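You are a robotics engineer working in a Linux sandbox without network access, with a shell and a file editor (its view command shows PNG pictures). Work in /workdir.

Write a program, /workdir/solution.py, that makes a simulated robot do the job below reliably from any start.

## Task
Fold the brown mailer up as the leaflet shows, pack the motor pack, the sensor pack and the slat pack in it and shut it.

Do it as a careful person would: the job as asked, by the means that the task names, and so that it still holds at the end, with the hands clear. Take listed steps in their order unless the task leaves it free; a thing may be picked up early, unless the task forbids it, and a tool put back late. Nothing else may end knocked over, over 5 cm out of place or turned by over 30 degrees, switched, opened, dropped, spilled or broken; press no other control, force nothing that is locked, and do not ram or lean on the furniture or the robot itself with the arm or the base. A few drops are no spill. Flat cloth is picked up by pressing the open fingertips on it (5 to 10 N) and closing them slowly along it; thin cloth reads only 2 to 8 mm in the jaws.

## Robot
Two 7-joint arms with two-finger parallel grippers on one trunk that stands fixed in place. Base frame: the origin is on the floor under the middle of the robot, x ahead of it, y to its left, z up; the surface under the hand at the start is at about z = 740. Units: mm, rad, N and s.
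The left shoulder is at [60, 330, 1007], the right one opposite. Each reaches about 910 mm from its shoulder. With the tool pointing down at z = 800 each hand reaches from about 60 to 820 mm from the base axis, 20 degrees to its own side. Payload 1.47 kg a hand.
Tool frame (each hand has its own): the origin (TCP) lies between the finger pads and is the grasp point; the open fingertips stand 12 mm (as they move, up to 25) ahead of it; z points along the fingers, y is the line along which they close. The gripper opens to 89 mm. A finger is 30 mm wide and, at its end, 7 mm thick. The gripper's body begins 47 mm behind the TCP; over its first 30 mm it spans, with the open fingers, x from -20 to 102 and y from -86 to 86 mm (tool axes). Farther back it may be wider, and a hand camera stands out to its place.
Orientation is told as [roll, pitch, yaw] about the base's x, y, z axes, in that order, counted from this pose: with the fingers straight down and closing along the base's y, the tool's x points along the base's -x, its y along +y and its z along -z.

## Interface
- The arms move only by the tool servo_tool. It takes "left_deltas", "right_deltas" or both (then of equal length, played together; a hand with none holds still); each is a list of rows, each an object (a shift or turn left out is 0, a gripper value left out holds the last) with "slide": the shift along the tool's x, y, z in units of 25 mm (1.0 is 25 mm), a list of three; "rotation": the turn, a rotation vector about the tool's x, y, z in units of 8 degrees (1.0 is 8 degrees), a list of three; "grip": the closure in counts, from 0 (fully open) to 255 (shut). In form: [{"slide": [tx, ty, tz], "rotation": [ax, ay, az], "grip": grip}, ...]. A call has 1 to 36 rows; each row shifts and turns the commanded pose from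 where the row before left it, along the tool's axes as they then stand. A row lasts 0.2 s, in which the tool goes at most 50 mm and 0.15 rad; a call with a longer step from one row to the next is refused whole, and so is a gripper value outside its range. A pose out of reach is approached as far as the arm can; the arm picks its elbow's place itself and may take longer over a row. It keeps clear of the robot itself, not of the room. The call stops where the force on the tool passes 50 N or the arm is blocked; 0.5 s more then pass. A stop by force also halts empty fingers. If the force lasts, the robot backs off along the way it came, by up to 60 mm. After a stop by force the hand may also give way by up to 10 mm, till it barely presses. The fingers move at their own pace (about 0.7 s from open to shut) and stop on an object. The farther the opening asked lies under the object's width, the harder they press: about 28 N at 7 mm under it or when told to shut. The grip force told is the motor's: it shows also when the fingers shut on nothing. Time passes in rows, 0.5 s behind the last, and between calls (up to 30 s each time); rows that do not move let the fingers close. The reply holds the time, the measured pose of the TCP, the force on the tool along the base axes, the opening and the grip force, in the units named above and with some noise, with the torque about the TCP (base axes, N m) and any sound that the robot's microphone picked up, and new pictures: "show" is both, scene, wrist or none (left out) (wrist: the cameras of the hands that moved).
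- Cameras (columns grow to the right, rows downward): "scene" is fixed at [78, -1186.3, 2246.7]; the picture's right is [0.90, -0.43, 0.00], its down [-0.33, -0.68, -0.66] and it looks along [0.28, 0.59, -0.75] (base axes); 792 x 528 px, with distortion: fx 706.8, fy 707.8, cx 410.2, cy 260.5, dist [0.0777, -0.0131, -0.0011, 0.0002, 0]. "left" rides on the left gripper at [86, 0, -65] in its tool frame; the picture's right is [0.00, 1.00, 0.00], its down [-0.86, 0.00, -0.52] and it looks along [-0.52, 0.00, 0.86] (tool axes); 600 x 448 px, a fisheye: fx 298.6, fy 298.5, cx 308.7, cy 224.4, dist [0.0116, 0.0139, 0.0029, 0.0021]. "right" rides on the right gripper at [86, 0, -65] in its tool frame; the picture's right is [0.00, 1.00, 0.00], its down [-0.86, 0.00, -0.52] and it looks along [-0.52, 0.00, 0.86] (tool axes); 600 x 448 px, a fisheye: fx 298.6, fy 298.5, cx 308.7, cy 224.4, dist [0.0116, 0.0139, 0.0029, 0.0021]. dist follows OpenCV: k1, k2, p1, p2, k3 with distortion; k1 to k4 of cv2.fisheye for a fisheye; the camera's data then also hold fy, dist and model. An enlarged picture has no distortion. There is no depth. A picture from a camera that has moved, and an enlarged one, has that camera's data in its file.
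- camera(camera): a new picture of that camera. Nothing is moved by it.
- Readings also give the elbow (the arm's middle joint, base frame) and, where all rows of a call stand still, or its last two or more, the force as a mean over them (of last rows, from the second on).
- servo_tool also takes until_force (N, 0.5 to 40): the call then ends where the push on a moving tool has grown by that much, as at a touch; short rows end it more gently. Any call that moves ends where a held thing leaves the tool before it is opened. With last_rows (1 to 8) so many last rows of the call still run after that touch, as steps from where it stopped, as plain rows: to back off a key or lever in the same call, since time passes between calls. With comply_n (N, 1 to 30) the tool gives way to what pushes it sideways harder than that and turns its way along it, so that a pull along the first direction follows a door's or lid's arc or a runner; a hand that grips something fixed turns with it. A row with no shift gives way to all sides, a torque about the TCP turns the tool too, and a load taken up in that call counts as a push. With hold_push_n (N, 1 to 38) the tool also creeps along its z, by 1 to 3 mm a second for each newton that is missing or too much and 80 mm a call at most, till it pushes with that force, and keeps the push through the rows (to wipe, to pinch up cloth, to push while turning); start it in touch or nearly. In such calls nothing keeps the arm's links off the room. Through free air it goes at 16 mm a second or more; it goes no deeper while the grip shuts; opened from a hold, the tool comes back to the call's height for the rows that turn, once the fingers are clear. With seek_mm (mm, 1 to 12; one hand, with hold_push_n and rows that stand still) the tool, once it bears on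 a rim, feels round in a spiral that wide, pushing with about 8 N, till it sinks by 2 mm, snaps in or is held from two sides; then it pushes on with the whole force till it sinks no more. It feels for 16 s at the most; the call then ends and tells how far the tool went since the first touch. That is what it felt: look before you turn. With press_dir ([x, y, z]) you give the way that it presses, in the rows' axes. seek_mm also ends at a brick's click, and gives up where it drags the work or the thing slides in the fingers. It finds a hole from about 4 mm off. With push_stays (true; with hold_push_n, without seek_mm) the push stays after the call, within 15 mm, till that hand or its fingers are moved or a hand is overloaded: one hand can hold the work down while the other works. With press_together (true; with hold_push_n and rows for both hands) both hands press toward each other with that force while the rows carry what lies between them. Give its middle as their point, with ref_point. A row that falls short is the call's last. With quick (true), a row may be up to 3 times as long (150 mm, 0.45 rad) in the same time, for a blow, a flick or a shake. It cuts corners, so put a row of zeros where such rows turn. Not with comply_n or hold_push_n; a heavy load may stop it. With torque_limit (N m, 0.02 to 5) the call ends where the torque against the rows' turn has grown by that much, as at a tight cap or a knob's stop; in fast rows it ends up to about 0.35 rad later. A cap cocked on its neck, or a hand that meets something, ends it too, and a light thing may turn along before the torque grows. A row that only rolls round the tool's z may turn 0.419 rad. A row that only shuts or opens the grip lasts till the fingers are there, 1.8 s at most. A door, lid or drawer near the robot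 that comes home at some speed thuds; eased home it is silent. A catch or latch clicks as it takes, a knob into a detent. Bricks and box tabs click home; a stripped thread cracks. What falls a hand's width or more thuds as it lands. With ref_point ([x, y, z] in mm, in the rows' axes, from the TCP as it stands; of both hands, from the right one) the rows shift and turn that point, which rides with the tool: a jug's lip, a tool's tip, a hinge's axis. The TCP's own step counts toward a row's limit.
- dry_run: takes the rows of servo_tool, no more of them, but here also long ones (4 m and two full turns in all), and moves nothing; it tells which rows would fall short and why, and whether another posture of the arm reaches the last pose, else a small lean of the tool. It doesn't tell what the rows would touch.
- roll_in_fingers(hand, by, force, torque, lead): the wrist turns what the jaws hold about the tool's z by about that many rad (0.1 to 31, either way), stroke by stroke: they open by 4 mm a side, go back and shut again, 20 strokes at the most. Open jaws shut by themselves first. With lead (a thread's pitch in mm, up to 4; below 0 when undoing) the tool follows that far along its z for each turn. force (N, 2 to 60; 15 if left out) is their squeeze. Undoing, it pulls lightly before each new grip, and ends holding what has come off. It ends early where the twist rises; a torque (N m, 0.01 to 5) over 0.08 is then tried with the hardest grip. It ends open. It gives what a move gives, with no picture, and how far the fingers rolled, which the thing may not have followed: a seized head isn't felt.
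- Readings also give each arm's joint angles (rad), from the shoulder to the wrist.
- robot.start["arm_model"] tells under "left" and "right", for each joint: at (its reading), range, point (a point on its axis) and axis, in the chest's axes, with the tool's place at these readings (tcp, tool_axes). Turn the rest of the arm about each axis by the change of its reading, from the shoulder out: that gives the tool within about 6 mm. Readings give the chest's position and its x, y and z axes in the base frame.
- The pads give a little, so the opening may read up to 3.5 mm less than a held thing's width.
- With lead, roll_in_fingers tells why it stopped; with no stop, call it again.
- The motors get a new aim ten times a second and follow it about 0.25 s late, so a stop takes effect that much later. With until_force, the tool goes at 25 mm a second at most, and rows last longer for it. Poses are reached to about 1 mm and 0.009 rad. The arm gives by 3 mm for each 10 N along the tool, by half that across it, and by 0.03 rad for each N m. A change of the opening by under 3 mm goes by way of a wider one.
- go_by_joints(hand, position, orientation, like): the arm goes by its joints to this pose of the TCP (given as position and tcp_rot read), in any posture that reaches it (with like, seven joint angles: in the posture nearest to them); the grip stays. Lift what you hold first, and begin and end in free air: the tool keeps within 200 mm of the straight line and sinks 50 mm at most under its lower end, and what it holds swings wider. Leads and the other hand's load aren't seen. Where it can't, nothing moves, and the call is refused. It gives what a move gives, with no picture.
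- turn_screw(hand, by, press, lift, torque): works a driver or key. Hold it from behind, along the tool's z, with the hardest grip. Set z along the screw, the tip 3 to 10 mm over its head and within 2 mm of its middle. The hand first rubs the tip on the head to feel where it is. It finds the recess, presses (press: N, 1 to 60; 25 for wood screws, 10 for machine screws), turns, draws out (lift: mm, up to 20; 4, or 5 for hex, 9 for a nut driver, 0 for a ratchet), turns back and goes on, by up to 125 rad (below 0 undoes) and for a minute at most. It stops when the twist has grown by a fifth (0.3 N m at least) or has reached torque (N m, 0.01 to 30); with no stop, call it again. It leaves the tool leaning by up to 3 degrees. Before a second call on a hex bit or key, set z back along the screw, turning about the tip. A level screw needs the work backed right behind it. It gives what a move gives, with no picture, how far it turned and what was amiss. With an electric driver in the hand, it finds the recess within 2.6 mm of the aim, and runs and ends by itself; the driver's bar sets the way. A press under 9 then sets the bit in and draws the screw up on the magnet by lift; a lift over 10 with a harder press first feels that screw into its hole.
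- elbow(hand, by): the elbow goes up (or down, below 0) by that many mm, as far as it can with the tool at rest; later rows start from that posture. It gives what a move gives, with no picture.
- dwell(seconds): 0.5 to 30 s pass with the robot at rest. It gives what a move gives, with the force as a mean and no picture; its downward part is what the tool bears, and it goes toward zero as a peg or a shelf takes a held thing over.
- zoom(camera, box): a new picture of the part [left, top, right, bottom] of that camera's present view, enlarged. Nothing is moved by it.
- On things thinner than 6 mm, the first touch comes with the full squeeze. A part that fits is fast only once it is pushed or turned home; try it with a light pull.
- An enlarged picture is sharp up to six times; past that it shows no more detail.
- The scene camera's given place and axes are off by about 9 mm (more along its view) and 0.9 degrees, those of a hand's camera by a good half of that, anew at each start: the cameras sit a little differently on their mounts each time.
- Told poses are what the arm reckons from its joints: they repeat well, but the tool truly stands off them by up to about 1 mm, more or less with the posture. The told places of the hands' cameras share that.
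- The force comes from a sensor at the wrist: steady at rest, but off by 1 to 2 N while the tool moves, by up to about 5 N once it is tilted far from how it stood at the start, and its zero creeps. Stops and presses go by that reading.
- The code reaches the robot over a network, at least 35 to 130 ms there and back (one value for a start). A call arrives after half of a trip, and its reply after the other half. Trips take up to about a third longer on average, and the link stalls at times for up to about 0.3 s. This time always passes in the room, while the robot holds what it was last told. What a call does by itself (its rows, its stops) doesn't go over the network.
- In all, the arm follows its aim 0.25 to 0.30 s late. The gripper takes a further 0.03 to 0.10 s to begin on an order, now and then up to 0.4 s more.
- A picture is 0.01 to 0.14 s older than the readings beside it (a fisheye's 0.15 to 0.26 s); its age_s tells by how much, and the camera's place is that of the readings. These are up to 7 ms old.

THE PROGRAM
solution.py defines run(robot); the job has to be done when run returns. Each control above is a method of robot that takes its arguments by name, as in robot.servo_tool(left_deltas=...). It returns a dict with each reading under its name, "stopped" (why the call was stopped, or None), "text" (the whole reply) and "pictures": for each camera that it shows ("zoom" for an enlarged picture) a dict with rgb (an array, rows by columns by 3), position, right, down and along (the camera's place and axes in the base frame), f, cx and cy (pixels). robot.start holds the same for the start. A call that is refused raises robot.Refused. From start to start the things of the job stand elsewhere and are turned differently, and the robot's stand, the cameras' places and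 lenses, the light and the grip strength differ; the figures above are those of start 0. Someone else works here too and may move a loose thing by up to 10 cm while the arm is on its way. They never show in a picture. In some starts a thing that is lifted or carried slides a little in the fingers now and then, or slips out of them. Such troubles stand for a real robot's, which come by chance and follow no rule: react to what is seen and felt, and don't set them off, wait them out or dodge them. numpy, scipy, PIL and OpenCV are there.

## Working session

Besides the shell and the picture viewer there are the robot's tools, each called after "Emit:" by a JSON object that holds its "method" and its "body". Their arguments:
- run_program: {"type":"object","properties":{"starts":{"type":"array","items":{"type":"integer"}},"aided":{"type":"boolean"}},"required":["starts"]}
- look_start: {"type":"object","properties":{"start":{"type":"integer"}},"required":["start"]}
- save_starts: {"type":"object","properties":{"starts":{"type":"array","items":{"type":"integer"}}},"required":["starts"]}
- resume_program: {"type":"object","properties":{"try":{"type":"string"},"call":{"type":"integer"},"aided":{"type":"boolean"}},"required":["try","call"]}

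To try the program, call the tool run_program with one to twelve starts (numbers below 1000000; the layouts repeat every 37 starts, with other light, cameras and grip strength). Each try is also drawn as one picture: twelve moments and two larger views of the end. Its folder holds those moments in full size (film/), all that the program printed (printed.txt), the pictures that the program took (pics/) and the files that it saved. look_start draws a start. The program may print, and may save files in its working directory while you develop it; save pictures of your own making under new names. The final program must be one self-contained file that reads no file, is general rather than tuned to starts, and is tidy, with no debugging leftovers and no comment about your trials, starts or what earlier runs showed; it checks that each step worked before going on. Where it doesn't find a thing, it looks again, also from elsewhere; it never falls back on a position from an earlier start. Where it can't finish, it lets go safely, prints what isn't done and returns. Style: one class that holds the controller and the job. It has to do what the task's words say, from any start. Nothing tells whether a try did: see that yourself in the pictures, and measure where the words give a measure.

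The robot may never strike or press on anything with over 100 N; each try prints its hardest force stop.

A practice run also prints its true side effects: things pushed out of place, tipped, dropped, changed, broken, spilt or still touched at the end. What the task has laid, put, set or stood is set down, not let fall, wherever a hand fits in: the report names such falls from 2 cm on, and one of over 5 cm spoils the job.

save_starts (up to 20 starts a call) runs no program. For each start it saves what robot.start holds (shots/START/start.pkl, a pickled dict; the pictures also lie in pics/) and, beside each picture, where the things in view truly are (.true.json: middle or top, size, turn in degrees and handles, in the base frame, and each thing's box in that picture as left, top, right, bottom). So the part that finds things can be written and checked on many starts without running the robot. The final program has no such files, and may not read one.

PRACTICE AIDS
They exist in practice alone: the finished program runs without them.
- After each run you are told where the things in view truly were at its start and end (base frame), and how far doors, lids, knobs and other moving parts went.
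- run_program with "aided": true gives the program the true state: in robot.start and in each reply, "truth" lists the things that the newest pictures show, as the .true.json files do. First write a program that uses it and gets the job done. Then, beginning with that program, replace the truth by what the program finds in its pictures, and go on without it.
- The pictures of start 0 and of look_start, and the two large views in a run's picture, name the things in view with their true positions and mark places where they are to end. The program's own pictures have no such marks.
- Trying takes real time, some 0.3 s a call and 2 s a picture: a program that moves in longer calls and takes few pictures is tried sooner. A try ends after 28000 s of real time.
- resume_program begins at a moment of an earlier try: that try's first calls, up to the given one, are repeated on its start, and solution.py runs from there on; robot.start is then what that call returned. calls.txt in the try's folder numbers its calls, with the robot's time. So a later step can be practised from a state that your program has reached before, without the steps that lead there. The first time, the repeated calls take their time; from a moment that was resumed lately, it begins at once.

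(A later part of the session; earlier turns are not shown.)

Emit:
{"method": "run_program", "body": {"starts": [2035,2048,2050,2051,2053,2054,2056,2057,2059,2062,2063,2064]}}

```text
start 2035: the program ran to its end; ended at 937 s after 408 calls; force stops 0; side effects: none; picture: runs/077_start2035/film.png
truly, at the start (base frame, mm): brown mailer middle [571.0, -218.0, 741.0], turned -111.0 degrees; motor pack middle [426.0, 228.0, 753.0], turned 2.0 degrees; brown mailer inside top [575.0, -220.0, 743.0], turned -111.0 degrees; sensor pack middle [418.0, 51.0, 750.0], turned -53.0 degrees; slat pack middle [509.0, -19.0, 750.0], turned -109.0 degrees; folded pink t-shirt middle [650.0, 147.0, 771.0], turned -89.0 degrees; folded pink t-shirt middle [658.0, 152.0, 750.0], turned -91.0 degrees; brown mailer front wall middle [493.0, -188.0, 741.0], turned to 0.0 degrees (shut 90.0, open 0.0); brown mailer right front ear middle [455.0, -290.0, 741.0], turned to -0.0 degrees (shut 90.0, open 0.0); brown mailer left front ear middle [532.0, -87.0, 741.0], turned to -0.0 degrees (shut 90.0, open 0.0); brown mailer right outer wall middle [529.0, -329.0, 741.0], turned to -0.0 degrees (shut 90.0, open 0.0); brown mailer left inner wall middle [637.0, -44.0, 741.0], turned to 0.0 degrees (shut 90.0, open 0.0); brown mailer right wall top middle [517.0, -361.0, 741.0], turned to 0.0 degrees (shut 90.0, open 0.0); brown mailer left wall top middle [625.0, -75.0, 741.0], turned to 0.0 degrees (shut 90.0, open 0.0); brown mailer right inner wall middle [506.0, -392.0, 741.0], turned to 0.0 degrees (shut 90.0, open 0.0); brown mailer left outer wall middle [613.0, -107.0, 741.0], turned to -0.0 degrees (shut 90.0, open 0.0)
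truly, at the end (base frame, mm): brown mailer lid middle [451.0, 40.0, 800.0], turned to 91.3 degrees (shut 90.0, open 0.0); brown mailer back wall middle [397.0, 38.0, 772.0], turned to 91.3 degrees (shut 90.0, open 0.0); brown mailer right wall top middle [448.0, 125.0, 803.0], turned to 88.5 degrees (shut 90.0, open 0.0); brown mailer left wall top middle [453.0, -45.0, 802.0], turned to 91.3 degrees (shut 90.0, open 0.0); brown mailer right lid wing middle [448.0, 115.0, 778.0], turned to 93.7 degrees (shut 90.0, open 0.0); brown mailer left lid wing middle [452.0, -35.0, 778.0], turned to 94.5 degrees (shut 90.0, open 0.0); brown mailer right inner wall middle [448.0, 121.0, 773.0], turned to 90.8 degrees (shut 90.0, open 0.0); brown mailer left inner wall middle [453.0, -41.0, 772.0], turned to 88.1 degrees (shut 90.0, open 0.0); brown mailer right outer wall middle [448.0, 129.0, 772.0], turned to 89.5 degrees (shut 90.0, open 0.0); brown mailer left outer wall middle [454.0, -48.0, 772.0], turned to 89.5 degrees (shut 90.0, open 0.0); brown mailer tuck flap middle [502.0, 42.0, 771.0], turned to 88.2 degrees (shut 90.0, open 0.0); brown mailer front wall middle [506.0, 42.0, 772.0], turned to 87.0 degrees (shut 90.0, open 0.0); folded pink t-shirt middle [650.0, 147.0, 771.0], turned -89.0 degrees; motor clamp middle [500.0, 455.0, 758.0], turned -90.0 degrees; folded pink t-shirt middle [658.0, 152.0, 750.0], turned -91.0 degrees; end sensor middle [570.0, 456.0, 754.0], turned -90.0 degrees
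truly, parts that move: brown mailer front wall turns from 90 (shut) to 0 (open) degrees: 0 at the start, 0 to 137.8 on the way, 87 at the end; brown mailer right front ear turns from 90 (shut) to 0 (open) degrees: -0 at the start, -7 to 162 on the way, 89.5 at the end; brown mailer left front ear turns from 90 (shut) to 0 (open) degrees: -0 at the start, -7 to 156.2 on the way, 89.4 at the end; brown mailer right outer wall turns from 90 (shut) to 0 (open) degrees: -0 at the start, -0 to 90.4 on the way, 89.5 at the end; brown mailer left inner wall turns from 90 (shut) to 0 (open) degrees: 0 at the start, 0 to 105 on the way, 88.1 at the end; brown mailer right wall top turns from 90 (shut) to 0 (open) degrees: 0 at the start, 0 to 98.7 on the way, 88.5 at the end; brown mailer left wall top turns from 90 (shut) to 0 (open) degrees: 0 at the start, -0.3 to 99.3 on the way, 91.3 at the end; brown mailer right inner wall turns from 90 (shut) to 0 (open) degrees: 0 at the start, 0 to 107.8 on the way, 90.8 at the end
The mailer is folded, packed and shut.

start 2048: the program ran to its end; ended at 924 s after 418 calls; force stops 0; side effects: none; picture: runs/077_start2048/film.png
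truly, at the start (base frame, mm): brown mailer middle [548.0, -173.0, 741.0], turned -137.0 degrees; motor pack middle [511.0, 101.0, 753.0], turned -31.0 degrees; brown mailer inside top [551.0, -176.0, 743.0], turned -137.0 degrees; sensor pack middle [454.0, 194.0, 750.0], turned -70.0 degrees; slat pack middle [505.0, 272.0, 750.0], turned 16.0 degrees; brown mailer right front ear middle [412.0, -186.0, 741.0], turned to -0.0 degrees (shut 90.0, open 0.0); brown mailer right outer wall middle [461.0, -254.0, 741.0], turned to -0.0 degrees (shut 90.0, open 0.0); brown mailer front wall middle [491.0, -111.0, 741.0], turned to 0.0 degrees (shut 90.0, open 0.0); brown mailer right wall top middle [436.0, -277.0, 741.0], turned to 0.0 degrees (shut 90.0, open 0.0); brown mailer right inner wall middle [412.0, -300.0, 741.0], turned to 0.0 degrees (shut 90.0, open 0.0); brown mailer right back ear middle [525.0, -308.0, 741.0], turned to 0.0 degrees (shut 90.0, open 0.0); brown mailer back wall middle [606.0, -235.0, 741.0], turned to -0.0 degrees (shut 90.0, open 0.0); brown mailer left front ear middle [571.0, -38.0, 741.0], turned to -0.0 degrees (shut 90.0, open 0.0); brown mailer left outer wall middle [635.0, -91.0, 741.0], turned to -0.0 degrees (shut 90.0, open 0.0); brown mailer right lid wing middle [590.0, -363.0, 741.0], turned to 0.0 degrees (shut 90.0, open 0.0); brown mailer left wall top middle [660.0, -68.0, 741.0], turned to 0.0 degrees (shut 90.0, open 0.0)
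truly, at the end (base frame, mm): brown mailer lid middle [497.0, 38.0, 800.0], turned to 91.3 degrees (shut 90.0, open 0.0); brown mailer back wall middle [444.0, 37.0, 772.0], turned to 91.3 degrees (shut 90.0, open 0.0); brown mailer left wall top middle [500.0, -47.0, 802.0], turned to 91.1 degrees (shut 90.0, open 0.0); brown mailer right wall top middle [495.0, 123.0, 802.0], turned to 91.6 degrees (shut 90.0, open 0.0); brown mailer right lid wing middle [495.0, 113.0, 778.0], turned to 94.9 degrees (shut 90.0, open 0.0); brown mailer left inner wall middle [499.0, -44.0, 772.0], turned to 88.2 degrees (shut 90.0, open 0.0); brown mailer right inner wall middle [496.0, 119.0, 772.0], turned to 87.7 degrees (shut 90.0, open 0.0); brown mailer left outer wall middle [500.0, -51.0, 772.0], turned to 89.5 degrees (shut 90.0, open 0.0); brown mailer right outer wall middle [495.0, 126.0, 772.0], turned to 89.5 degrees (shut 90.0, open 0.0); brown mailer tuck flap middle [549.0, 39.0, 771.0], turned to 88.3 degrees (shut 90.0, open 0.0); brown mailer front wall middle [553.0, 39.0, 772.0], turned to 87.6 degrees (shut 90.0, open 0.0); folded pink t-shirt middle [700.0, 197.0, 771.0], turned -89.0 degrees; folded pink t-shirt middle [708.0, 202.0, 750.0], turned -91.0 degrees; motor clamp middle [550.0, 505.0, 758.0], turned -90.0 degrees; end sensor middle [620.0, 506.0, 754.0], turned -90.0 degrees; black thumb nut middle [690.0, 515.0, 747.0], turned 90.0 degrees
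truly, parts that move: brown mailer right front ear turns from 90 (shut) to 0 (open) degrees: -0 at the start, -3.1 to 158.5 on the way, 89.5 at the end; brown mailer right outer wall turns from 90 (shut) to 0 (open) degrees: -0 at the start, -0 to 90.4 on the way, 89.5 at the end; brown mailer front wall turns from 90 (shut) to 0 (open) degrees: 0 at the start, 0 to 136.1 on the way, 87.6 at the end; brown mailer right wall top turns from 90 (shut) to 0 (open) degrees: 0 at the start, 0 to 99.3 on the way, 91.6 at the end; brown mailer right inner wall turns from 90 (shut) to 0 (open) degrees: 0 at the start, 0 to 108.9 on the way, 87.7 at the end; brown mailer right back ear turns from 90 (shut) to 0 (open) degrees: 0 at the start, -1.1 to 150.6 on the way, 89.5 at the end; brown mailer back wall turns from 90 (shut) to 0 (open) degrees: -0 at the start, -0 to 140 on the way, 91.3 at the end; brown mailer left front ear turns from 90 (shut) to 0 (open) degrees: -0 at the start, -3.1 to 155.3 on the way, 89.5 at the end
The mailer is folded, packed and shut.

start 2050: the program ran to its end; ended at 936 s after 430 calls; force stops 0; side effects: none; picture: runs/077_start2050/film.png
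truly, at the start (base frame, mm): brown mailer middle [535.0, -283.0, 741.0], turned -70.0 degrees; motor pack middle [447.0, -32.0, 753.0], turned 124.0 degrees; brown mailer inside top [538.0, -282.0, 743.0], turned -70.0 degrees; sensor pack middle [416.0, 86.0, 750.0], turned 69.0 degrees; slat pack middle [432.0, 198.0, 750.0], turned -150.0 degrees; brown mailer front wall middle [456.0, -312.0, 741.0], turned to 0.0 degrees (shut 90.0, open 0.0); brown mailer right front ear middle [494.0, -414.0, 741.0], turned to -0.0 degrees (shut 90.0, open 0.0); brown mailer left front ear middle [420.0, -209.0, 741.0], turned to -0.0 degrees (shut 90.0, open 0.0); brown mailer right outer wall middle [575.0, -395.0, 741.0], turned to -0.0 degrees (shut 90.0, open 0.0); brown mailer back wall middle [614.0, -254.0, 741.0], turned to -0.0 degrees (shut 90.0, open 0.0); brown mailer left outer wall middle [494.0, -171.0, 741.0], turned to -0.0 degrees (shut 90.0, open 0.0); brown mailer right wall top middle [587.0, -427.0, 741.0], turned to 0.0 degrees (shut 90.0, open 0.0); brown mailer left wall top middle [483.0, -140.0, 741.0], turned to 0.0 degrees (shut 90.0, open 0.0); folded pink t-shirt middle [650.0, 97.0, 771.0], turned -89.0 degrees; brown mailer right back ear middle [650.0, -357.0, 741.0], turned to 0.0 degrees (shut 90.0, open 0.0); brown mailer left back ear middle [576.0, -153.0, 741.0], turned to 0.0 degrees (shut 90.0, open 0.0)
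truly, at the end (base frame, mm): brown mailer middle [451.0, -7.0, 741.0], turned 89.0 degrees; brown mailer lid middle [451.0, -7.0, 800.0], turned to 91.3 degrees (shut 90.0, open 0.0); brown mailer back wall middle [398.0, -6.0, 772.0], turned to 91.3 degrees (shut 90.0, open 0.0); brown mailer right wall top middle [453.0, 78.0, 802.0], turned to 91.0 degrees (shut 90.0, open 0.0); brown mailer left wall top middle [449.0, -92.0, 803.0], turned to 87.8 degrees (shut 90.0, open 0.0); brown mailer right lid wing middle [452.0, 68.0, 778.0], turned to 94.6 degrees (shut 90.0, open 0.0); brown mailer right inner wall middle [453.0, 74.0, 772.0], turned to 88.3 degrees (shut 90.0, open 0.0); brown mailer left inner wall middle [449.0, -88.0, 773.0], turned to 91.5 degrees (shut 90.0, open 0.0); brown mailer right outer wall middle [454.0, 82.0, 772.0], turned to 89.5 degrees (shut 90.0, open 0.0); brown mailer left outer wall middle [449.0, -95.0, 772.0], turned to 89.5 degrees (shut 90.0, open 0.0); brown mailer tuck flap middle [503.0, -8.0, 771.0], turned to 88.3 degrees (shut 90.0, open 0.0); brown mailer front wall middle [507.0, -8.0, 772.0], turned to 87.5 degrees (shut 90.0, open 0.0); motor clamp middle [500.0, 405.0, 758.0], turned -90.0 degrees; folded pink t-shirt middle [650.0, 97.0, 771.0], turned -89.0 degrees; end sensor middle [570.0, 406.0, 754.0], turned -90.0 degrees; folded pink t-shirt middle [658.0, 102.0, 750.0], turned -91.0 degrees
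truly, parts that move: brown mailer front wall turns from 90 (shut) to 0 (open) degrees: 0 at the start, 0 to 136.1 on the way, 87.5 at the end; brown mailer right front ear turns from 90 (shut) to 0 (open) degrees: -0 at the start, -3.6 to 158.2 on the way, 89.5 at the end; brown mailer left front ear turns from 90 (shut) to 0 (open) degrees: -0 at the start, -3.6 to 158.6 on the way, 89.5 at the end; brown mailer right outer wall turns from 90 (shut) to 0 (open) degrees: -0 at the start, -0 to 90.4 on the way, 89.5 at the end; brown mailer back wall turns from 90 (shut) to 0 (open) degrees: -0 at the start, -0 to 140.2 on the way, 91.3 at the end; brown mailer left outer wall turns from 90 (shut) to 0 (open) degrees: -0 at the start, -0.1 to 90.5 on the way, 89.5 at the end; brown mailer right wall top turns from 90 (shut) to 0 (open) degrees: 0 at the start, 0 to 99.3 on the way, 91 at the end; brown mailer left wall top turns from 90 (shut) to 0 (open) degrees: 0 at the start, -0.1 to 99.1 on the way, 87.8 at the end
Drawing back: the jaws did not close on the slat pack.
The mailer is folded, packed and shut.

start 2051: the program ran to its end; ended at 969 s after 445 calls; force stops 0; side effects: none; picture: runs/077_start2051/film.png
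truly, at the start (base frame, mm): brown mailer middle [605.0, -276.0, 741.0], turned -69.0 degrees; motor pack middle [443.0, 75.0, 753.0], turned 161.0 degrees; brown mailer inside top [609.0, -275.0, 743.0], turned -69.0 degrees; sensor pack middle [423.0, -122.0, 750.0], turned 170.0 degrees; slat pack middle [402.0, 177.0, 750.0], turned 75.0 degrees; folded pink t-shirt middle [650.0, 47.0, 771.0], turned -89.0 degrees; brown mailer left inner wall middle [538.0, -102.0, 741.0], turned to 0.0 degrees (shut 90.0, open 0.0); folded pink t-shirt middle [658.0, 52.0, 750.0], turned -91.0 degrees; brown mailer left wall top middle [550.0, -133.0, 741.0], turned to 0.0 degrees (shut 90.0, open 0.0); brown mailer left outer wall middle [563.0, -165.0, 741.0], turned to -0.0 degrees (shut 90.0, open 0.0); brown mailer left front ear middle [489.0, -205.0, 741.0], turned to -0.0 degrees (shut 90.0, open 0.0); brown mailer front wall middle [527.0, -306.0, 741.0], turned to 0.0 degrees (shut 90.0, open 0.0); brown mailer left back ear middle [644.0, -145.0, 741.0], turned to 0.0 degrees (shut 90.0, open 0.0); motor clamp middle [500.0, 355.0, 758.0], turned -90.0 degrees; end sensor middle [570.0, 356.0, 754.0], turned -90.0 degrees; brown mailer right front ear middle [567.0, -407.0, 741.0], turned to -0.0 degrees (shut 90.0, open 0.0)
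truly, at the end (base frame, mm): brown mailer middle [449.0, -56.0, 741.0], turned 90.0 degrees; brown mailer lid middle [449.0, -56.0, 800.0], turned to 91.3 degrees (shut 90.0, open 0.0); brown mailer back wall middle [396.0, -56.0, 772.0], turned to 91.3 degrees (shut 90.0, open 0.0); brown mailer left wall top middle [450.0, -141.0, 802.0], turned to 91.4 degrees (shut 90.0, open 0.0); brown mailer right wall top middle [448.0, 30.0, 802.0], turned to 91.8 degrees (shut 90.0, open 0.0); brown mailer left lid wing middle [449.0, -131.0, 778.0], turned to 94.0 degrees (shut 90.0, open 0.0); brown mailer right lid wing middle [448.0, 19.0, 778.0], turned to 94.7 degrees (shut 90.0, open 0.0); brown mailer left inner wall middle [450.0, -137.0, 772.0], turned to 87.9 degrees (shut 90.0, open 0.0); brown mailer right inner wall middle [448.0, 26.0, 772.0], turned to 87.6 degrees (shut 90.0, open 0.0); brown mailer left outer wall middle [450.0, -144.0, 772.0], turned to 89.5 degrees (shut 90.0, open 0.0); brown mailer right outer wall middle [448.0, 33.0, 772.0], turned to 89.5 degrees (shut 90.0, open 0.0); brown mailer tuck flap middle [500.0, -55.0, 771.0], turned to 88.3 degrees (shut 90.0, open 0.0); brown mailer front wall middle [504.0, -55.0, 772.0], turned to 87.9 degrees (shut 90.0, open 0.0); folded pink t-shirt middle [653.0, 67.0, 771.0], turned -99.0 degrees; motor clamp middle [500.0, 355.0, 758.0], turned -90.0 degrees; folded pink t-shirt middle [663.0, 63.0, 750.0], turned -102.0 degrees
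truly, parts that move: brown mailer left inner wall turns from 90 (shut) to 0 (open) degrees: 0 at the start, -1.3 to 108.8 on the way, 87.9 at the end; brown mailer left wall top turns from 90 (shut) to 0 (open) degrees: 0 at the start, -1.4 to 99.6 on the way, 91.4 at the end; brown mailer left outer wall turns from 90 (shut) to 0 (open) degrees: -0 at the start, -4 to 90.4 on the way, 89.5 at the end; brown mailer left front ear turns from 90 (shut) to 0 (open) degrees: -0 at the start, -4.4 to 158.3 on the way, 89.5 at the end; brown mailer front wall turns from 90 (shut) to 0 (open) degrees: 0 at the start, 0 to 136.7 on the way, 87.9 at the end; brown mailer left back ear turns from 90 (shut) to 0 (open) degrees: 0 at the start, -6.9 to 157 on the way, 89.5 at the end; brown mailer right front ear turns from 90 (shut) to 0 (open) degrees: -0 at the start, -4.4 to 159.3 on the way, 89.5 at the end; brown mailer right outer wall turns from 90 (shut) to 0 (open) degrees: -0 at the start, -0 to 90.4 on the way, 89.5 at the end
Drawing back: the jaws did not close on the motor pack.
Drawing back: the right hand did not find the table.
The mailer is folded, packed and shut.

start 2053: the program ran to its end; ended at 961 s after 424 calls; force stops 0; side effects: none; picture: runs/077_start2053/film.png
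truly, at the start (base frame, mm): brown mailer middle [630.0, -251.0, 741.0], turned -110.0 degrees; motor pack middle [487.0, -51.0, 753.0], turned 102.0 degrees; brown mailer inside top [633.0, -253.0, 743.0], turned -110.0 degrees; sensor pack middle [499.0, 224.0, 750.0], turned 31.0 degrees; slat pack middle [476.0, 96.0, 750.0], turned -24.0 degrees; folded pink t-shirt middle [700.0, 97.0, 771.0], turned -89.0 degrees; folded pink t-shirt middle [708.0, 102.0, 750.0], turned -91.0 degrees; brown mailer left front ear middle [590.0, -121.0, 741.0], turned to -0.0 degrees (shut 90.0, open 0.0); brown mailer front wall middle [551.0, -222.0, 741.0], turned to 0.0 degrees (shut 90.0, open 0.0); brown mailer right front ear middle [514.0, -324.0, 741.0], turned to -0.0 degrees (shut 90.0, open 0.0); motor clamp middle [550.0, 405.0, 758.0], turned -90.0 degrees; brown mailer left inner wall middle [694.0, -77.0, 741.0], turned to 0.0 degrees (shut 90.0, open 0.0); brown mailer left wall top middle [683.0, -108.0, 741.0], turned to 0.0 degrees (shut 90.0, open 0.0); brown mailer right outer wall middle [588.0, -363.0, 741.0], turned to -0.0 degrees (shut 90.0, open 0.0); end sensor middle [620.0, 406.0, 754.0], turned -90.0 degrees; brown mailer left outer wall middle [671.0, -140.0, 741.0], turned to -0.0 degrees (shut 90.0, open 0.0)
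truly, at the end (base frame, mm): brown mailer middle [502.0, -6.0, 741.0], turned 88.0 degrees; brown mailer lid middle [502.0, -6.0, 800.0], turned to 91.3 degrees (shut 90.0, open 0.0); brown mailer back wall middle [449.0, -4.0, 772.0], turned to 91.3 degrees (shut 90.0, open 0.0); brown mailer right wall top middle [504.0, 79.0, 802.0], turned to 91.5 degrees (shut 90.0, open 0.0); brown mailer left wall top middle [500.0, -91.0, 803.0], turned to 89.5 degrees (shut 90.0, open 0.0); brown mailer right lid wing middle [503.0, 69.0, 778.0], turned to 95.5 degrees (shut 90.0, open 0.0); brown mailer left lid wing middle [499.0, -81.0, 778.0], turned to 94.9 degrees (shut 90.0, open 0.0); brown mailer right inner wall middle [504.0, 76.0, 772.0], turned to 87.8 degrees (shut 90.0, open 0.0); brown mailer left inner wall middle [500.0, -87.0, 773.0], turned to 89.8 degrees (shut 90.0, open 0.0); brown mailer right outer wall middle [505.0, 83.0, 772.0], turned to 89.5 degrees (shut 90.0, open 0.0); brown mailer left outer wall middle [500.0, -94.0, 772.0], turned to 89.5 degrees (shut 90.0, open 0.0); brown mailer tuck flap middle [554.0, -7.0, 771.0], turned to 88.3 degrees (shut 90.0, open 0.0); brown mailer front wall middle [557.0, -7.0, 772.0], turned to 87.8 degrees (shut 90.0, open 0.0); folded pink t-shirt middle [703.0, 122.0, 771.0], turned -102.0 degrees; motor clamp middle [550.0, 405.0, 758.0], turned -90.0 degrees; folded pink t-shirt middle [713.0, 119.0, 750.0], turned -104.0 degrees
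truly, parts that move: brown mailer left front ear turns from 90 (shut) to 0 (open) degrees: -0 at the start, -3.6 to 156.8 on the way, 89.5 at the end; brown mailer front wall turns from 90 (shut) to 0 (open) degrees: 0 at the start, 0 to 136.1 on the way, 87.8 at the end; brown mailer right front ear turns from 90 (shut) to 0 (open) degrees: -0 at the start, -3.6 to 158.1 on the way, 89.5 at the end; brown mailer left inner wall turns from 90 (shut) to 0 (open) degrees: 0 at the start, -0.1 to 104.7 on the way, 89.8 at the end; brown mailer left wall top turns from 90 (shut) to 0 (open) degrees: 0 at the start, -0.3 to 99.7 on the way, 89.5 at the end; brown mailer right outer wall turns from 90 (shut) to 0 (open) degrees: -0 at the start, -0.7 to 90.4 on the way, 89.5 at the end; brown mailer left outer wall turns from 90 (shut) to 0 (open) degrees: -0 at the start, -1.6 to 90.4 on the way, 89.5 at the end; brown mailer right wall top turns from 90 (shut) to 0 (open) degrees: 0 at the start, 0 to 98.9 on the way, 91.5 at the end
The mailer is folded, packed and shut.

start 2054: the program ran to its end; ended at 932 s after 417 calls; force stops 0; side effects: none; picture: runs/077_start2054/film.png
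truly, at the start (base frame, mm): brown mailer middle [555.0, -131.0, 741.0], turned -173.0 degrees; motor pack middle [401.0, 19.0, 753.0], turned -12.0 degrees; brown mailer inside top [556.0, -135.0, 743.0], turned -173.0 degrees; sensor pack middle [433.0, 181.0, 750.0], turned -65.0 degrees; slat pack middle [426.0, 269.0, 750.0], turned 130.0 degrees; brown mailer right back ear middle [458.0, -227.0, 741.0], turned to 0.0 degrees (shut 90.0, open 0.0); brown mailer right wall top middle [404.0, -150.0, 741.0], turned to -0.0 degrees (shut 90.0, open 0.0); brown mailer right outer wall middle [437.0, -146.0, 741.0], turned to -0.0 degrees (shut 90.0, open 0.0); brown mailer right inner wall middle [371.0, -154.0, 741.0], turned to -0.0 degrees (shut 90.0, open 0.0); brown mailer right lid wing middle [478.0, -310.0, 741.0], turned to 0.0 degrees (shut 90.0, open 0.0); brown mailer right front ear middle [437.0, -62.0, 741.0], turned to -0.0 degrees (shut 90.0, open 0.0); brown mailer back wall middle [566.0, -215.0, 741.0], turned to -0.0 degrees (shut 90.0, open 0.0); brown mailer lid middle [576.0, -298.0, 741.0], turned to -0.0 degrees (shut 90.0, open 0.0); brown mailer front wall middle [545.0, -48.0, 741.0], turned to 0.0 degrees (shut 90.0, open 0.0); folded pink t-shirt middle [650.0, 197.0, 771.0], turned -89.0 degrees; brown mailer tuck flap middle [586.0, -376.0, 741.0], turned to -0.0 degrees (shut 90.0, open 0.0)
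truly, at the end (base frame, mm): brown mailer lid middle [451.0, 40.0, 800.0], turned to 91.3 degrees (shut 90.0, open 0.0); brown mailer back wall middle [398.0, 40.0, 772.0], turned to 91.3 degrees (shut 90.0, open 0.0); brown mailer left wall top middle [452.0, -45.0, 803.0], turned to 88.7 degrees (shut 90.0, open 0.0); brown mailer right wall top middle [450.0, 125.0, 802.0], turned to 91.6 degrees (shut 90.0, open 0.0); brown mailer right lid wing middle [449.0, 116.0, 778.0], turned to 93.7 degrees (shut 90.0, open 0.0); brown mailer left inner wall middle [452.0, -41.0, 773.0], turned to 90.6 degrees (shut 90.0, open 0.0); brown mailer right inner wall middle [450.0, 121.0, 772.0], turned to 87.7 degrees (shut 90.0, open 0.0); brown mailer left outer wall middle [452.0, -48.0, 772.0], turned to 89.5 degrees (shut 90.0, open 0.0); brown mailer right outer wall middle [450.0, 129.0, 772.0], turned to 89.5 degrees (shut 90.0, open 0.0); brown mailer tuck flap middle [502.0, 41.0, 771.0], turned to 88.3 degrees (shut 90.0, open 0.0); brown mailer front wall middle [506.0, 41.0, 772.0], turned to 87.4 degrees (shut 90.0, open 0.0); brown mailer left front ear middle [483.0, -45.0, 772.0], turned to 89.5 degrees (shut 90.0, open 0.0); folded pink t-shirt middle [650.0, 197.0, 771.0], turned -89.0 degrees; folded pink t-shirt middle [658.0, 202.0, 750.0], turned -91.0 degrees; motor clamp middle [500.0, 505.0, 758.0], turned -90.0 degrees; end sensor middle [570.0, 506.0, 754.0], turned -90.0 degrees
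truly, parts that move: brown mailer right back ear turns from 90 (shut) to 0 (open) degrees: 0 at the start, -1 to 148.4 on the way, 89.5 at the end; brown mailer right wall top turns from 90 (shut) to 0 (open) degrees: -0 at the start, -0 to 99.4 on the way, 91.6 at the end; brown mailer right outer wall turns from 90 (shut) to 0 (open) degrees: -0 at the start, -0 to 90.4 on the way, 89.5 at the end; brown mailer right inner wall turns from 90 (shut) to 0 (open) degrees: -0 at the start, -0 to 104.7 on the way, 87.7 at the end; brown mailer right lid wing turns from 90 (shut) to 0 (open) degrees: 0 at the start, 0 to 159.8 on the way, 93.7 at the end; brown mailer right front ear turns from 90 (shut) to 0 (open) degrees: -0 at the start, -5.5 to 160.9 on the way, 89.5 at the end; brown mailer back wall turns from 90 (shut) to 0 (open) degrees: -0 at the start, -0 to 139.9 on the way, 91.3 at the end; brown mailer lid turns from 90 (shut) to 0 (open) degrees: -0 at the start, -3.3 to 91.3 on the way, 91.3 at the end
The mailer is folded, packed and shut.

start 2056: the program ran to its end; ended at 1376 s after 745 calls; force stops 0; side effects: none; picture: runs/077_start2056/film.png
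truly, at the start (base frame, mm): brown mailer middle [594.0, -233.0, 741.0], turned -39.0 degrees; motor pack middle [477.0, 23.0, 753.0], turned -107.0 degrees; brown mailer inside top [597.0, -230.0, 743.0], turned -39.0 degrees; sensor pack middle [508.0, 103.0, 750.0], turned -90.0 degrees; slat pack middle [429.0, 164.0, 750.0], turned 177.0 degrees; folded pink t-shirt middle [700.0, 147.0, 771.0], turned -89.0 degrees; folded pink t-shirt middle [708.0, 152.0, 750.0], turned -91.0 degrees; brown mailer left front ear middle [457.0, -231.0, 741.0], turned to -0.0 degrees (shut 90.0, open 0.0); brown mailer left outer wall middle [501.0, -159.0, 741.0], turned to -0.0 degrees (shut 90.0, open 0.0); brown mailer left wall top middle [475.0, -138.0, 741.0], turned to 0.0 degrees (shut 90.0, open 0.0); brown mailer front wall middle [542.0, -299.0, 741.0], turned to 0.0 degrees (shut 90.0, open 0.0); brown mailer left inner wall middle [449.0, -117.0, 741.0], turned to 0.0 degrees (shut 90.0, open 0.0); brown mailer left back ear middle [561.0, -101.0, 741.0], turned to 0.0 degrees (shut 90.0, open 0.0); brown mailer back wall middle [647.0, -167.0, 741.0], turned to -0.0 degrees (shut 90.0, open 0.0); brown mailer right front ear middle [627.0, -366.0, 741.0], turned to -0.0 degrees (shut 90.0, open 0.0); brown mailer left lid wing middle [621.0, -40.0, 741.0], turned to 0.0 degrees (shut 90.0, open 0.0)
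truly, at the end (base frame, mm): brown mailer middle [482.0, 40.0, 741.0], turned 90.0 degrees; motor pack middle [486.0, 238.0, 753.0], turned -90.0 degrees; brown mailer inside top [478.0, 40.0, 743.0], turned 90.0 degrees; sensor pack middle [545.0, 333.0, 750.0], turned -89.0 degrees; slat pack middle [446.0, 433.0, 750.0], turned -90.0 degrees; motor clamp middle [550.0, 455.0, 758.0], turned -90.0 degrees; end sensor middle [620.0, 456.0, 754.0], turned -90.0 degrees; brown mailer right lid wing middle [426.0, 140.0, 855.0], turned to 1.2 degrees (shut 90.0, open 0.0); end sensor middle [620.0, 522.0, 754.0], turned -90.0 degrees; gear motor middle [554.0, 555.0, 760.0], turned -90.0 degrees; black thumb nut middle [690.0, 465.0, 747.0], turned 90.0 degrees; brown mailer right wall top middle [482.0, 126.0, 802.0], turned to 93.0 degrees (shut 90.0, open 0.0); brown mailer tuck flap middle [424.0, 41.0, 934.0], turned to 0.7 degrees (shut 90.0, open 0.0); black thumb nut middle [690.0, 525.0, 747.0], turned 90.0 degrees; black thumb nut middle [622.0, 585.0, 747.0], turned 90.0 degrees; brown mailer right outer wall middle [482.0, 129.0, 772.0], turned to 89.5 degrees (shut 90.0, open 0.0)
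truly, parts that move: brown mailer left front ear turns from 90 (shut) to 0 (open) degrees: -0 at the start, -3.4 to 158.2 on the way, 89.5 at the end; brown mailer left outer wall turns from 90 (shut) to 0 (open) degrees: -0 at the start, -0.1 to 90.4 on the way, 89.6 at the end; brown mailer left wall top turns from 90 (shut) to 0 (open) degrees: 0 at the start, -0.1 to 99.6 on the way, 89.4 at the end; brown mailer front wall turns from 90 (shut) to 0 (open) degrees: 0 at the start, 0 to 136.1 on the way, 87.4 at the end; brown mailer left inner wall turns from 90 (shut) to 0 (open) degrees: 0 at the start, 0 to 108.8 on the way, 90.7 at the end; brown mailer left back ear turns from 90 (shut) to 0 (open) degrees: 0 at the start, -7.8 to 156 on the way, 89.5 at the end; brown mailer back wall turns from 90 (shut) to 0 (open) degrees: -0 at the start, -0 to 140 on the way, 88.2 at the end; brown mailer right front ear turns from 90 (shut) to 0 (open) degrees: -0 at the start, -3.4 to 158.3 on the way, 89.4 at the end
Drawing back: the jaws did not close on the sensor pack.
Drawing back: the sensor pack is nowhere to be seen.
Drawing back: the sensor pack is no longer there.
Drawing back: the sensor pack is nowhere to be seen.
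Drawing back: the sensor pack is nowhere to be seen.
Drawing back: the sensor pack is no longer there.
Drawing back: the sensor pack is nowhere to be seen.
Drawing back: the sensor pack is no longer there.
Drawing back: the sensor pack is nowhere to be seen.
Drawing back: the sensor pack is nowhere to be seen.
Drawing back: the sensor pack is nowhere to be seen.
Drawing back: the sensor pack is nowhere to be seen.
Drawing back: the sensor pack is nowhere to be seen.
Drawing back: the sensor pack is nowhere to be seen.
Drawing back: the sensor pack is nowhere to be seen.
Drawing back: the sensor pack is no longer there.
Stopped because the sensor pack could not be put in. Not done: pack the three packs, fold the lid's wings and flap, shut the lid.

start 2057: the program ran to its end; ended at 985 s after 437 calls; force stops 0; side effects: none; picture: runs/077_start2057/film.png
truly, at the start (base frame, mm): brown mailer middle [577.0, -309.0, 741.0], turned -150.0 degrees; motor pack middle [457.0, -79.0, 753.0], turned -26.0 degrees; brown mailer inside top [579.0, -312.0, 743.0], turned -150.0 degrees; sensor pack middle [382.0, -79.0, 750.0], turned -4.0 degrees; slat pack middle [415.0, 83.0, 750.0], turned -121.0 degrees; brown mailer right wall top middle [445.0, -386.0, 741.0], turned to 0.0 degrees (shut 90.0, open 0.0); brown mailer right outer wall middle [475.0, -369.0, 741.0], turned to -0.0 degrees (shut 90.0, open 0.0); brown mailer right inner wall middle [417.0, -403.0, 741.0], turned to 0.0 degrees (shut 90.0, open 0.0); brown mailer right back ear middle [526.0, -435.0, 741.0], turned to 0.0 degrees (shut 90.0, open 0.0); brown mailer right front ear middle [441.0, -292.0, 741.0], turned to -0.0 degrees (shut 90.0, open 0.0); brown mailer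 right lid wing middle [577.0, -504.0, 741.0], turned to 0.0 degrees (shut 90.0, open 0.0); brown mailer back wall middle [620.0, -382.0, 741.0], turned to -0.0 degrees (shut 90.0, open 0.0); brown mailer lid middle [662.0, -453.0, 741.0], turned to -0.0 degrees (shut 90.0, open 0.0); brown mailer front wall middle [535.0, -236.0, 741.0], turned to 0.0 degrees (shut 90.0, open 0.0); brown mailer tuck flap middle [702.0, -521.0, 741.0], turned to -0.0 degrees (shut 90.0, open 0.0); brown mailer left back ear middle [713.0, -325.0, 741.0], turned to 0.0 degrees (shut 90.0, open 0.0)
truly, at the end (base frame, mm): brown mailer lid middle [446.0, -58.0, 800.0], turned to 91.3 degrees (shut 90.0, open 0.0); brown mailer back wall middle [393.0, -56.0, 772.0], turned to 91.3 degrees (shut 90.0, open 0.0); brown mailer left wall top middle [443.0, -143.0, 803.0], turned to 87.7 degrees (shut 90.0, open 0.0); brown mailer right wall top middle [449.0, 27.0, 802.0], turned to 91.7 degrees (shut 90.0, open 0.0); brown mailer right lid wing middle [448.0, 17.0, 778.0], turned to 95.4 degrees (shut 90.0, open 0.0); brown mailer left inner wall middle [443.0, -140.0, 773.0], turned to 91.6 degrees (shut 90.0, open 0.0); brown mailer right inner wall middle [449.0, 23.0, 772.0], turned to 87.6 degrees (shut 90.0, open 0.0); brown mailer left outer wall middle [443.0, -147.0, 772.0], turned to 89.5 degrees (shut 90.0, open 0.0); brown mailer right outer wall middle [450.0, 30.0, 772.0], turned to 89.5 degrees (shut 90.0, open 0.0); brown mailer tuck flap middle [498.0, -60.0, 771.0], turned to 88.2 degrees (shut 90.0, open 0.0); brown mailer front wall middle [502.0, -60.0, 772.0], turned to 86.9 degrees (shut 90.0, open 0.0); brown mailer left front ear middle [475.0, -144.0, 772.0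], turned to 89.5 degrees (shut 90.0, open 0.0); motor clamp middle [500.0, 355.0, 758.0], turned -90.0 degrees; folded pink t-shirt middle [650.0, 47.0, 771.0], turned -89.0 degrees; end sensor middle [570.0, 356.0, 754.0], turned -90.0 degrees; folded pink t-shirt middle [658.0, 52.0, 750.0], turned -91.0 degrees
truly, parts that move: brown mailer right wall top turns from 90 (shut) to 0 (open) degrees: 0 at the start, 0 to 99.6 on the way, 91.7 at the end; brown mailer right outer wall turns from 90 (shut) to 0 (open) degrees: -0 at the start, -0 to 90.4 on the way, 89.5 at the end; brown mailer right inner wall turns from 90 (shut) to 0 (open) degrees: 0 at the start, 0 to 105.2 on the way, 87.6 at the end; brown mailer right back ear turns from 90 (shut) to 0 (open) degrees: 0 at the start, -1.2 to 151.3 on the way, 89.5 at the end; brown mailer right front ear turns from 90 (shut) to 0 (open) degrees: -0 at the start, -3.7 to 158.5 on the way, 89.5 at the end; brown mailer right lid wing turns from 90 (shut) to 0 (open) degrees: 0 at the start, 0 to 162 on the way, 95.4 at the end; brown mailer back wall turns from 90 (shut) to 0 (open) degrees: -0 at the start, -0 to 140.7 on the way, 91.3 at the end; brown mailer lid turns from 90 (shut) to 0 (open) degrees: -0 at the start, -3.6 to 91.3 on the way, 91.3 at the end
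Drawing back: the jaws did not close on the motor pack.
The mailer is folded, packed and shut.

start 2059: the program ran to its end; ended at 951 s after 439 calls; force stops 0; side effects: none; picture: runs/077_start2059/film.png
truly, at the start (base frame, mm): brown mailer middle [639.0, -279.0, 741.0], turned 126.0 degrees; motor pack middle [481.0, -15.0, 753.0], turned -56.0 degrees; brown mailer inside top [635.0, -281.0, 743.0], turned 126.0 degrees; sensor pack middle [477.0, 66.0, 750.0], turned -88.0 degrees; slat pack middle [459.0, 217.0, 750.0], turned 34.0 degrees; brown mailer right lid wing middle [445.0, -297.0, 741.0], turned to 0.0 degrees (shut 90.0, open 0.0); brown mailer right back ear middle [507.0, -240.0, 741.0], turned to 0.0 degrees (shut 90.0, open 0.0); folded pink t-shirt middle [700.0, 97.0, 771.0], turned -89.0 degrees; brown mailer lid middle [503.0, -377.0, 741.0], turned to -0.0 degrees (shut 90.0, open 0.0); brown mailer tuck flap middle [439.0, -424.0, 741.0], turned to -0.0 degrees (shut 90.0, open 0.0); brown mailer right inner wall middle [529.0, -128.0, 741.0], turned to 0.0 degrees (shut 90.0, open 0.0); brown mailer right wall top middle [549.0, -155.0, 741.0], turned to 0.0 degrees (shut 90.0, open 0.0); brown mailer right outer wall middle [569.0, -183.0, 741.0], turned to -0.0 degrees (shut 90.0, open 0.0); brown mailer back wall middle [570.0, -329.0, 741.0], turned to -0.0 degrees (shut 90.0, open 0.0); folded pink t-shirt middle [708.0, 102.0, 750.0], turned -91.0 degrees; motor clamp middle [550.0, 405.0, 758.0], turned -90.0 degrees
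truly, at the end (base frame, mm): brown mailer middle [505.0, -6.0, 741.0], turned 91.0 degrees; brown mailer lid middle [505.0, -6.0, 800.0], turned to 91.3 degrees (shut 90.0, open 0.0); brown mailer back wall middle [452.0, -7.0, 772.0], turned to 91.3 degrees (shut 90.0, open 0.0); brown mailer left wall top middle [507.0, -91.0, 803.0], turned to 86.8 degrees (shut 90.0, open 0.0); brown mailer right wall top middle [503.0, 79.0, 802.0], turned to 92.0 degrees (shut 90.0, open 0.0); brown mailer left lid wing middle [506.0, -82.0, 778.0], turned to 93.9 degrees (shut 90.0, open 0.0); brown mailer right lid wing middle [502.0, 70.0, 778.0], turned to 92.3 degrees (shut 90.0, open 0.0); brown mailer left inner wall middle [507.0, -88.0, 773.0], turned to 92.5 degrees (shut 90.0, open 0.0); brown mailer right inner wall middle [503.0, 75.0, 772.0], turned to 87.3 degrees (shut 90.0, open 0.0); brown mailer left outer wall middle [507.0, -95.0, 772.0], turned to 89.5 degrees (shut 90.0, open 0.0); brown mailer right outer wall middle [503.0, 82.0, 772.0], turned to 89.6 degrees (shut 90.0, open 0.0); brown mailer tuck flap middle [556.0, -5.0, 771.0], turned to 88.3 degrees (shut 90.0, open 0.0); brown mailer front wall middle [560.0, -5.0, 772.0], turned to 87.1 degrees (shut 90.0, open 0.0); brown mailer left front ear middle [538.0, -91.0, 772.0], turned to 89.5 degrees (shut 90.0, open 0.0); folded pink t-shirt middle [700.0, 97.0, 771.0], turned -89.0 degrees; motor clamp middle [550.0, 405.0, 758.0], turned -90.0 degrees
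truly, parts that move: brown mailer right lid wing turns from 90 (shut) to 0 (open) degrees: 0 at the start, 0 to 157.5 on the way, 92.3 at the end; brown mailer right back ear turns from 90 (shut) to 0 (open) degrees: 0 at the start, -1.2 to 150.6 on the way, 89.5 at the end; brown mailer lid turns from 90 (shut) to 0 (open) degrees: -0 at the start, -3.3 to 91.3 on the way, 91.3 at the end; brown mailer tuck flap turns from 90 (shut) to 0 (open) degrees: -0 at the start, -0 to 103.6 on the way, 88.3 at the end; brown mailer right inner wall turns from 90 (shut) to 0 (open) degrees: 0 at the start, 0 to 108.9 on the way, 87.3 at the end; brown mailer right wall top turns from 90 (shut) to 0 (open) degrees: 0 at the start, 0 to 99.5 on the way, 92 at the end; brown mailer right outer wall turns from 90 (shut) to 0 (open) degrees: -0 at the start, -0 to 90.4 on the way, 89.6 at the end; brown mailer back wall turns from 90 (shut) to 0 (open) degrees: -0 at the start, -0 to 139.6 on the way, 91.3 at the end
Drawing back: the sensor pack slipped out of the jaws.
The mailer is folded, packed and shut.

start 2062: the program ran to its end; ended at 926 s after 419 calls; force stops 0; side effects: none; picture: runs/077_start2062/film.png
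truly, at the start (base frame, mm): brown mailer middle [514.0, -211.0, 741.0], turned -80.0 degrees; motor pack middle [456.0, 79.0, 753.0], turned -74.0 degrees; brown mailer inside top [518.0, -210.0, 743.0], turned -80.0 degrees; sensor pack middle [450.0, 143.0, 750.0], turned -90.0 degrees; slat pack middle [448.0, 211.0, 750.0], turned -20.0 degrees; brown mailer front wall middle [431.0, -225.0, 741.0], turned to 0.0 degrees (shut 90.0, open 0.0); brown mailer left front ear middle [413.0, -118.0, 741.0], turned to -0.0 degrees (shut 90.0, open 0.0); brown mailer right front ear middle [451.0, -332.0, 741.0], turned to -0.0 degrees (shut 90.0, open 0.0); brown mailer left outer wall middle [493.0, -94.0, 741.0], turned to -0.0 degrees (shut 90.0, open 0.0); brown mailer left wall top middle [487.0, -60.0, 741.0], turned to 0.0 degrees (shut 90.0, open 0.0); brown mailer right outer wall middle [535.0, -328.0, 741.0], turned to -0.0 degrees (shut 90.0, open 0.0); brown mailer back wall middle [598.0, -196.0, 741.0], turned to -0.0 degrees (shut 90.0, open 0.0); brown mailer left inner wall middle [482.0, -27.0, 741.0], turned to 0.0 degrees (shut 90.0, open 0.0); brown mailer left back ear middle [577.0, -89.0, 741.0], turned to 0.0 degrees (shut 90.0, open 0.0); brown mailer right wall top middle [541.0, -361.0, 741.0], turned to 0.0 degrees (shut 90.0, open 0.0); brown mailer right back ear middle [615.0, -303.0, 741.0], turned to 0.0 degrees (shut 90.0, open 0.0)
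truly, at the end (base frame, mm): brown mailer middle [446.0, 42.0, 741.0], turned 91.0 degrees; brown mailer lid middle [446.0, 42.0, 800.0], turned to 91.3 degrees (shut 90.0, open 0.0); brown mailer back wall middle [393.0, 41.0, 772.0], turned to 91.3 degrees (shut 90.0, open 0.0); brown mailer left wall top middle [448.0, -43.0, 803.0], turned to 88.5 degrees (shut 90.0, open 0.0); brown mailer right wall top middle [445.0, 127.0, 802.0], turned to 91.5 degrees (shut 90.0, open 0.0); brown mailer left lid wing middle [447.0, -33.0, 778.0], turned to 94.7 degrees (shut 90.0, open 0.0); brown mailer right lid wing middle [444.0, 117.0, 778.0], turned to 94.8 degrees (shut 90.0, open 0.0); brown mailer left inner wall middle [448.0, -40.0, 773.0], turned to 90.8 degrees (shut 90.0, open 0.0); brown mailer right inner wall middle [445.0, 123.0, 772.0], turned to 87.8 degrees (shut 90.0, open 0.0); brown mailer left outer wall middle [448.0, -47.0, 772.0], turned to 89.5 degrees (shut 90.0, open 0.0); brown mailer right outer wall middle [445.0, 130.0, 772.0], turned to 89.5 degrees (shut 90.0, open 0.0); brown mailer tuck flap middle [498.0, 43.0, 771.0], turned to 88.2 degrees (shut 90.0, open 0.0); brown mailer front wall middle [502.0, 43.0, 772.0], turned to 87.2 degrees (shut 90.0, open 0.0); brown mailer left front ear middle [479.0, -43.0, 772.0], turned to 89.5 degrees (shut 90.0, open 0.0); folded pink t-shirt middle [650.0, 147.0, 771.0], turned -89.0 degrees; motor clamp middle [500.0, 455.0, 758.0], turned -90.0 degrees
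truly, parts that move: brown mailer front wall turns from 90 (shut) to 0 (open) degrees: 0 at the start, 0 to 136.6 on the way, 87.2 at the end; brown mailer left front ear turns from 90 (shut) to 0 (open) degrees: -0 at the start, -4.4 to 156.3 on the way, 89.5 at the end; brown mailer right front ear turns from 90 (shut) to 0 (open) degrees: -0 at the start, -4.4 to 158.4 on the way, 89.5 at the end; brown mailer left outer wall turns from 90 (shut) to 0 (open) degrees: -0 at the start, -0.1 to 90.4 on the way, 89.5 at the end; brown mailer left wall top turns from 90 (shut) to 0 (open) degrees: 0 at the start, 0 to 99.3 on the way, 88.5 at the end; brown mailer right outer wall turns from 90 (shut) to 0 (open) degrees: -0 at the start, -0 to 90.4 on the way, 89.5 at the end; brown mailer back wall turns from 90 (shut) to 0 (open) degrees: -0 at the start, -0 to 139.9 on the way, 91.3 at the end; brown mailer left inner wall turns from 90 (shut) to 0 (open) degrees: 0 at the start, -0.4 to 109.1 on the way, 90.8 at the end
The mailer is folded, packed and shut.

start 2063: the program ran to its end; ended at 956 s after 438 calls; force stops 0; side effects: none; picture: runs/077_start2063/film.png
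truly, at the start (base frame, mm): brown mailer middle [608.0, -97.0, 741.0], turned 76.0 degrees; motor pack middle [452.0, 167.0, 753.0], turned -77.0 degrees; brown mailer inside top [604.0, -96.0, 743.0], turned 76.0 degrees; sensor pack middle [462.0, 261.0, 750.0], turned -6.0 degrees; slat pack middle [434.0, 355.0, 750.0], turned -115.0 degrees; brown mailer left lid wing middle [421.0, -153.0, 741.0], turned to 0.0 degrees (shut 90.0, open 0.0); brown mailer left back ear middle [501.0, -183.0, 741.0], turned to 0.0 degrees (shut 90.0, open 0.0); brown mailer lid middle [445.0, -57.0, 741.0], turned to -0.0 degrees (shut 90.0, open 0.0); brown mailer back wall middle [526.0, -77.0, 741.0], turned to -0.0 degrees (shut 90.0, open 0.0); brown mailer tuck flap middle [368.0, -38.0, 741.0], turned to -0.0 degrees (shut 90.0, open 0.0); brown mailer left outer wall middle [579.0, -213.0, 741.0], turned to -0.0 degrees (shut 90.0, open 0.0); brown mailer left wall top middle [571.0, -245.0, 741.0], turned to 0.0 degrees (shut 90.0, open 0.0); brown mailer right lid wing middle [469.0, 40.0, 741.0], turned to 0.0 degrees (shut 90.0, open 0.0); folded pink t-shirt middle [650.0, 247.0, 771.0], turned -89.0 degrees; brown mailer left inner wall middle [563.0, -278.0, 741.0], turned to 0.0 degrees (shut 90.0, open 0.0); brown mailer right back ear middle [553.0, 28.0, 741.0], turned to 0.0 degrees (shut 90.0, open 0.0)
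truly, at the end (base frame, mm): brown mailer lid middle [451.0, 39.0, 800.0], turned to 91.3 degrees (shut 90.0, open 0.0); brown mailer back wall middle [398.0, 37.0, 772.0], turned to 91.3 degrees (shut 90.0, open 0.0); brown mailer left wall top middle [453.0, -46.0, 802.0], turned to 90.6 degrees (shut 90.0, open 0.0); brown mailer right wall top middle [449.0, 124.0, 803.0], turned to 90.0 degrees (shut 90.0, open 0.0); brown mailer right lid wing middle [448.0, 114.0, 778.0], turned to 94.9 degrees (shut 90.0, open 0.0); brown mailer left inner wall middle [453.0, -42.0, 772.0], turned to 88.8 degrees (shut 90.0, open 0.0); brown mailer right inner wall middle [449.0, 120.0, 773.0], turned to 89.3 degrees (shut 90.0, open 0.0); brown mailer left outer wall middle [453.0, -50.0, 772.0], turned to 89.5 degrees (shut 90.0, open 0.0); brown mailer right outer wall middle [449.0, 127.0, 772.0], turned to 89.5 degrees (shut 90.0, open 0.0); brown mailer tuck flap middle [503.0, 40.0, 771.0], turned to 88.2 degrees (shut 90.0, open 0.0); brown mailer front wall middle [507.0, 40.0, 772.0], turned to 86.9 degrees (shut 90.0, open 0.0); brown mailer left front ear middle [485.0, -45.0, 772.0], turned to 89.4 degrees (shut 90.0, open 0.0); folded pink t-shirt middle [650.0, 247.0, 771.0], turned -89.0 degrees; folded pink t-shirt middle [658.0, 252.0, 750.0], turned -91.0 degrees; motor clamp middle [500.0, 555.0, 758.0], turned -90.0 degrees; end sensor middle [570.0, 556.0, 754.0], turned -90.0 degrees
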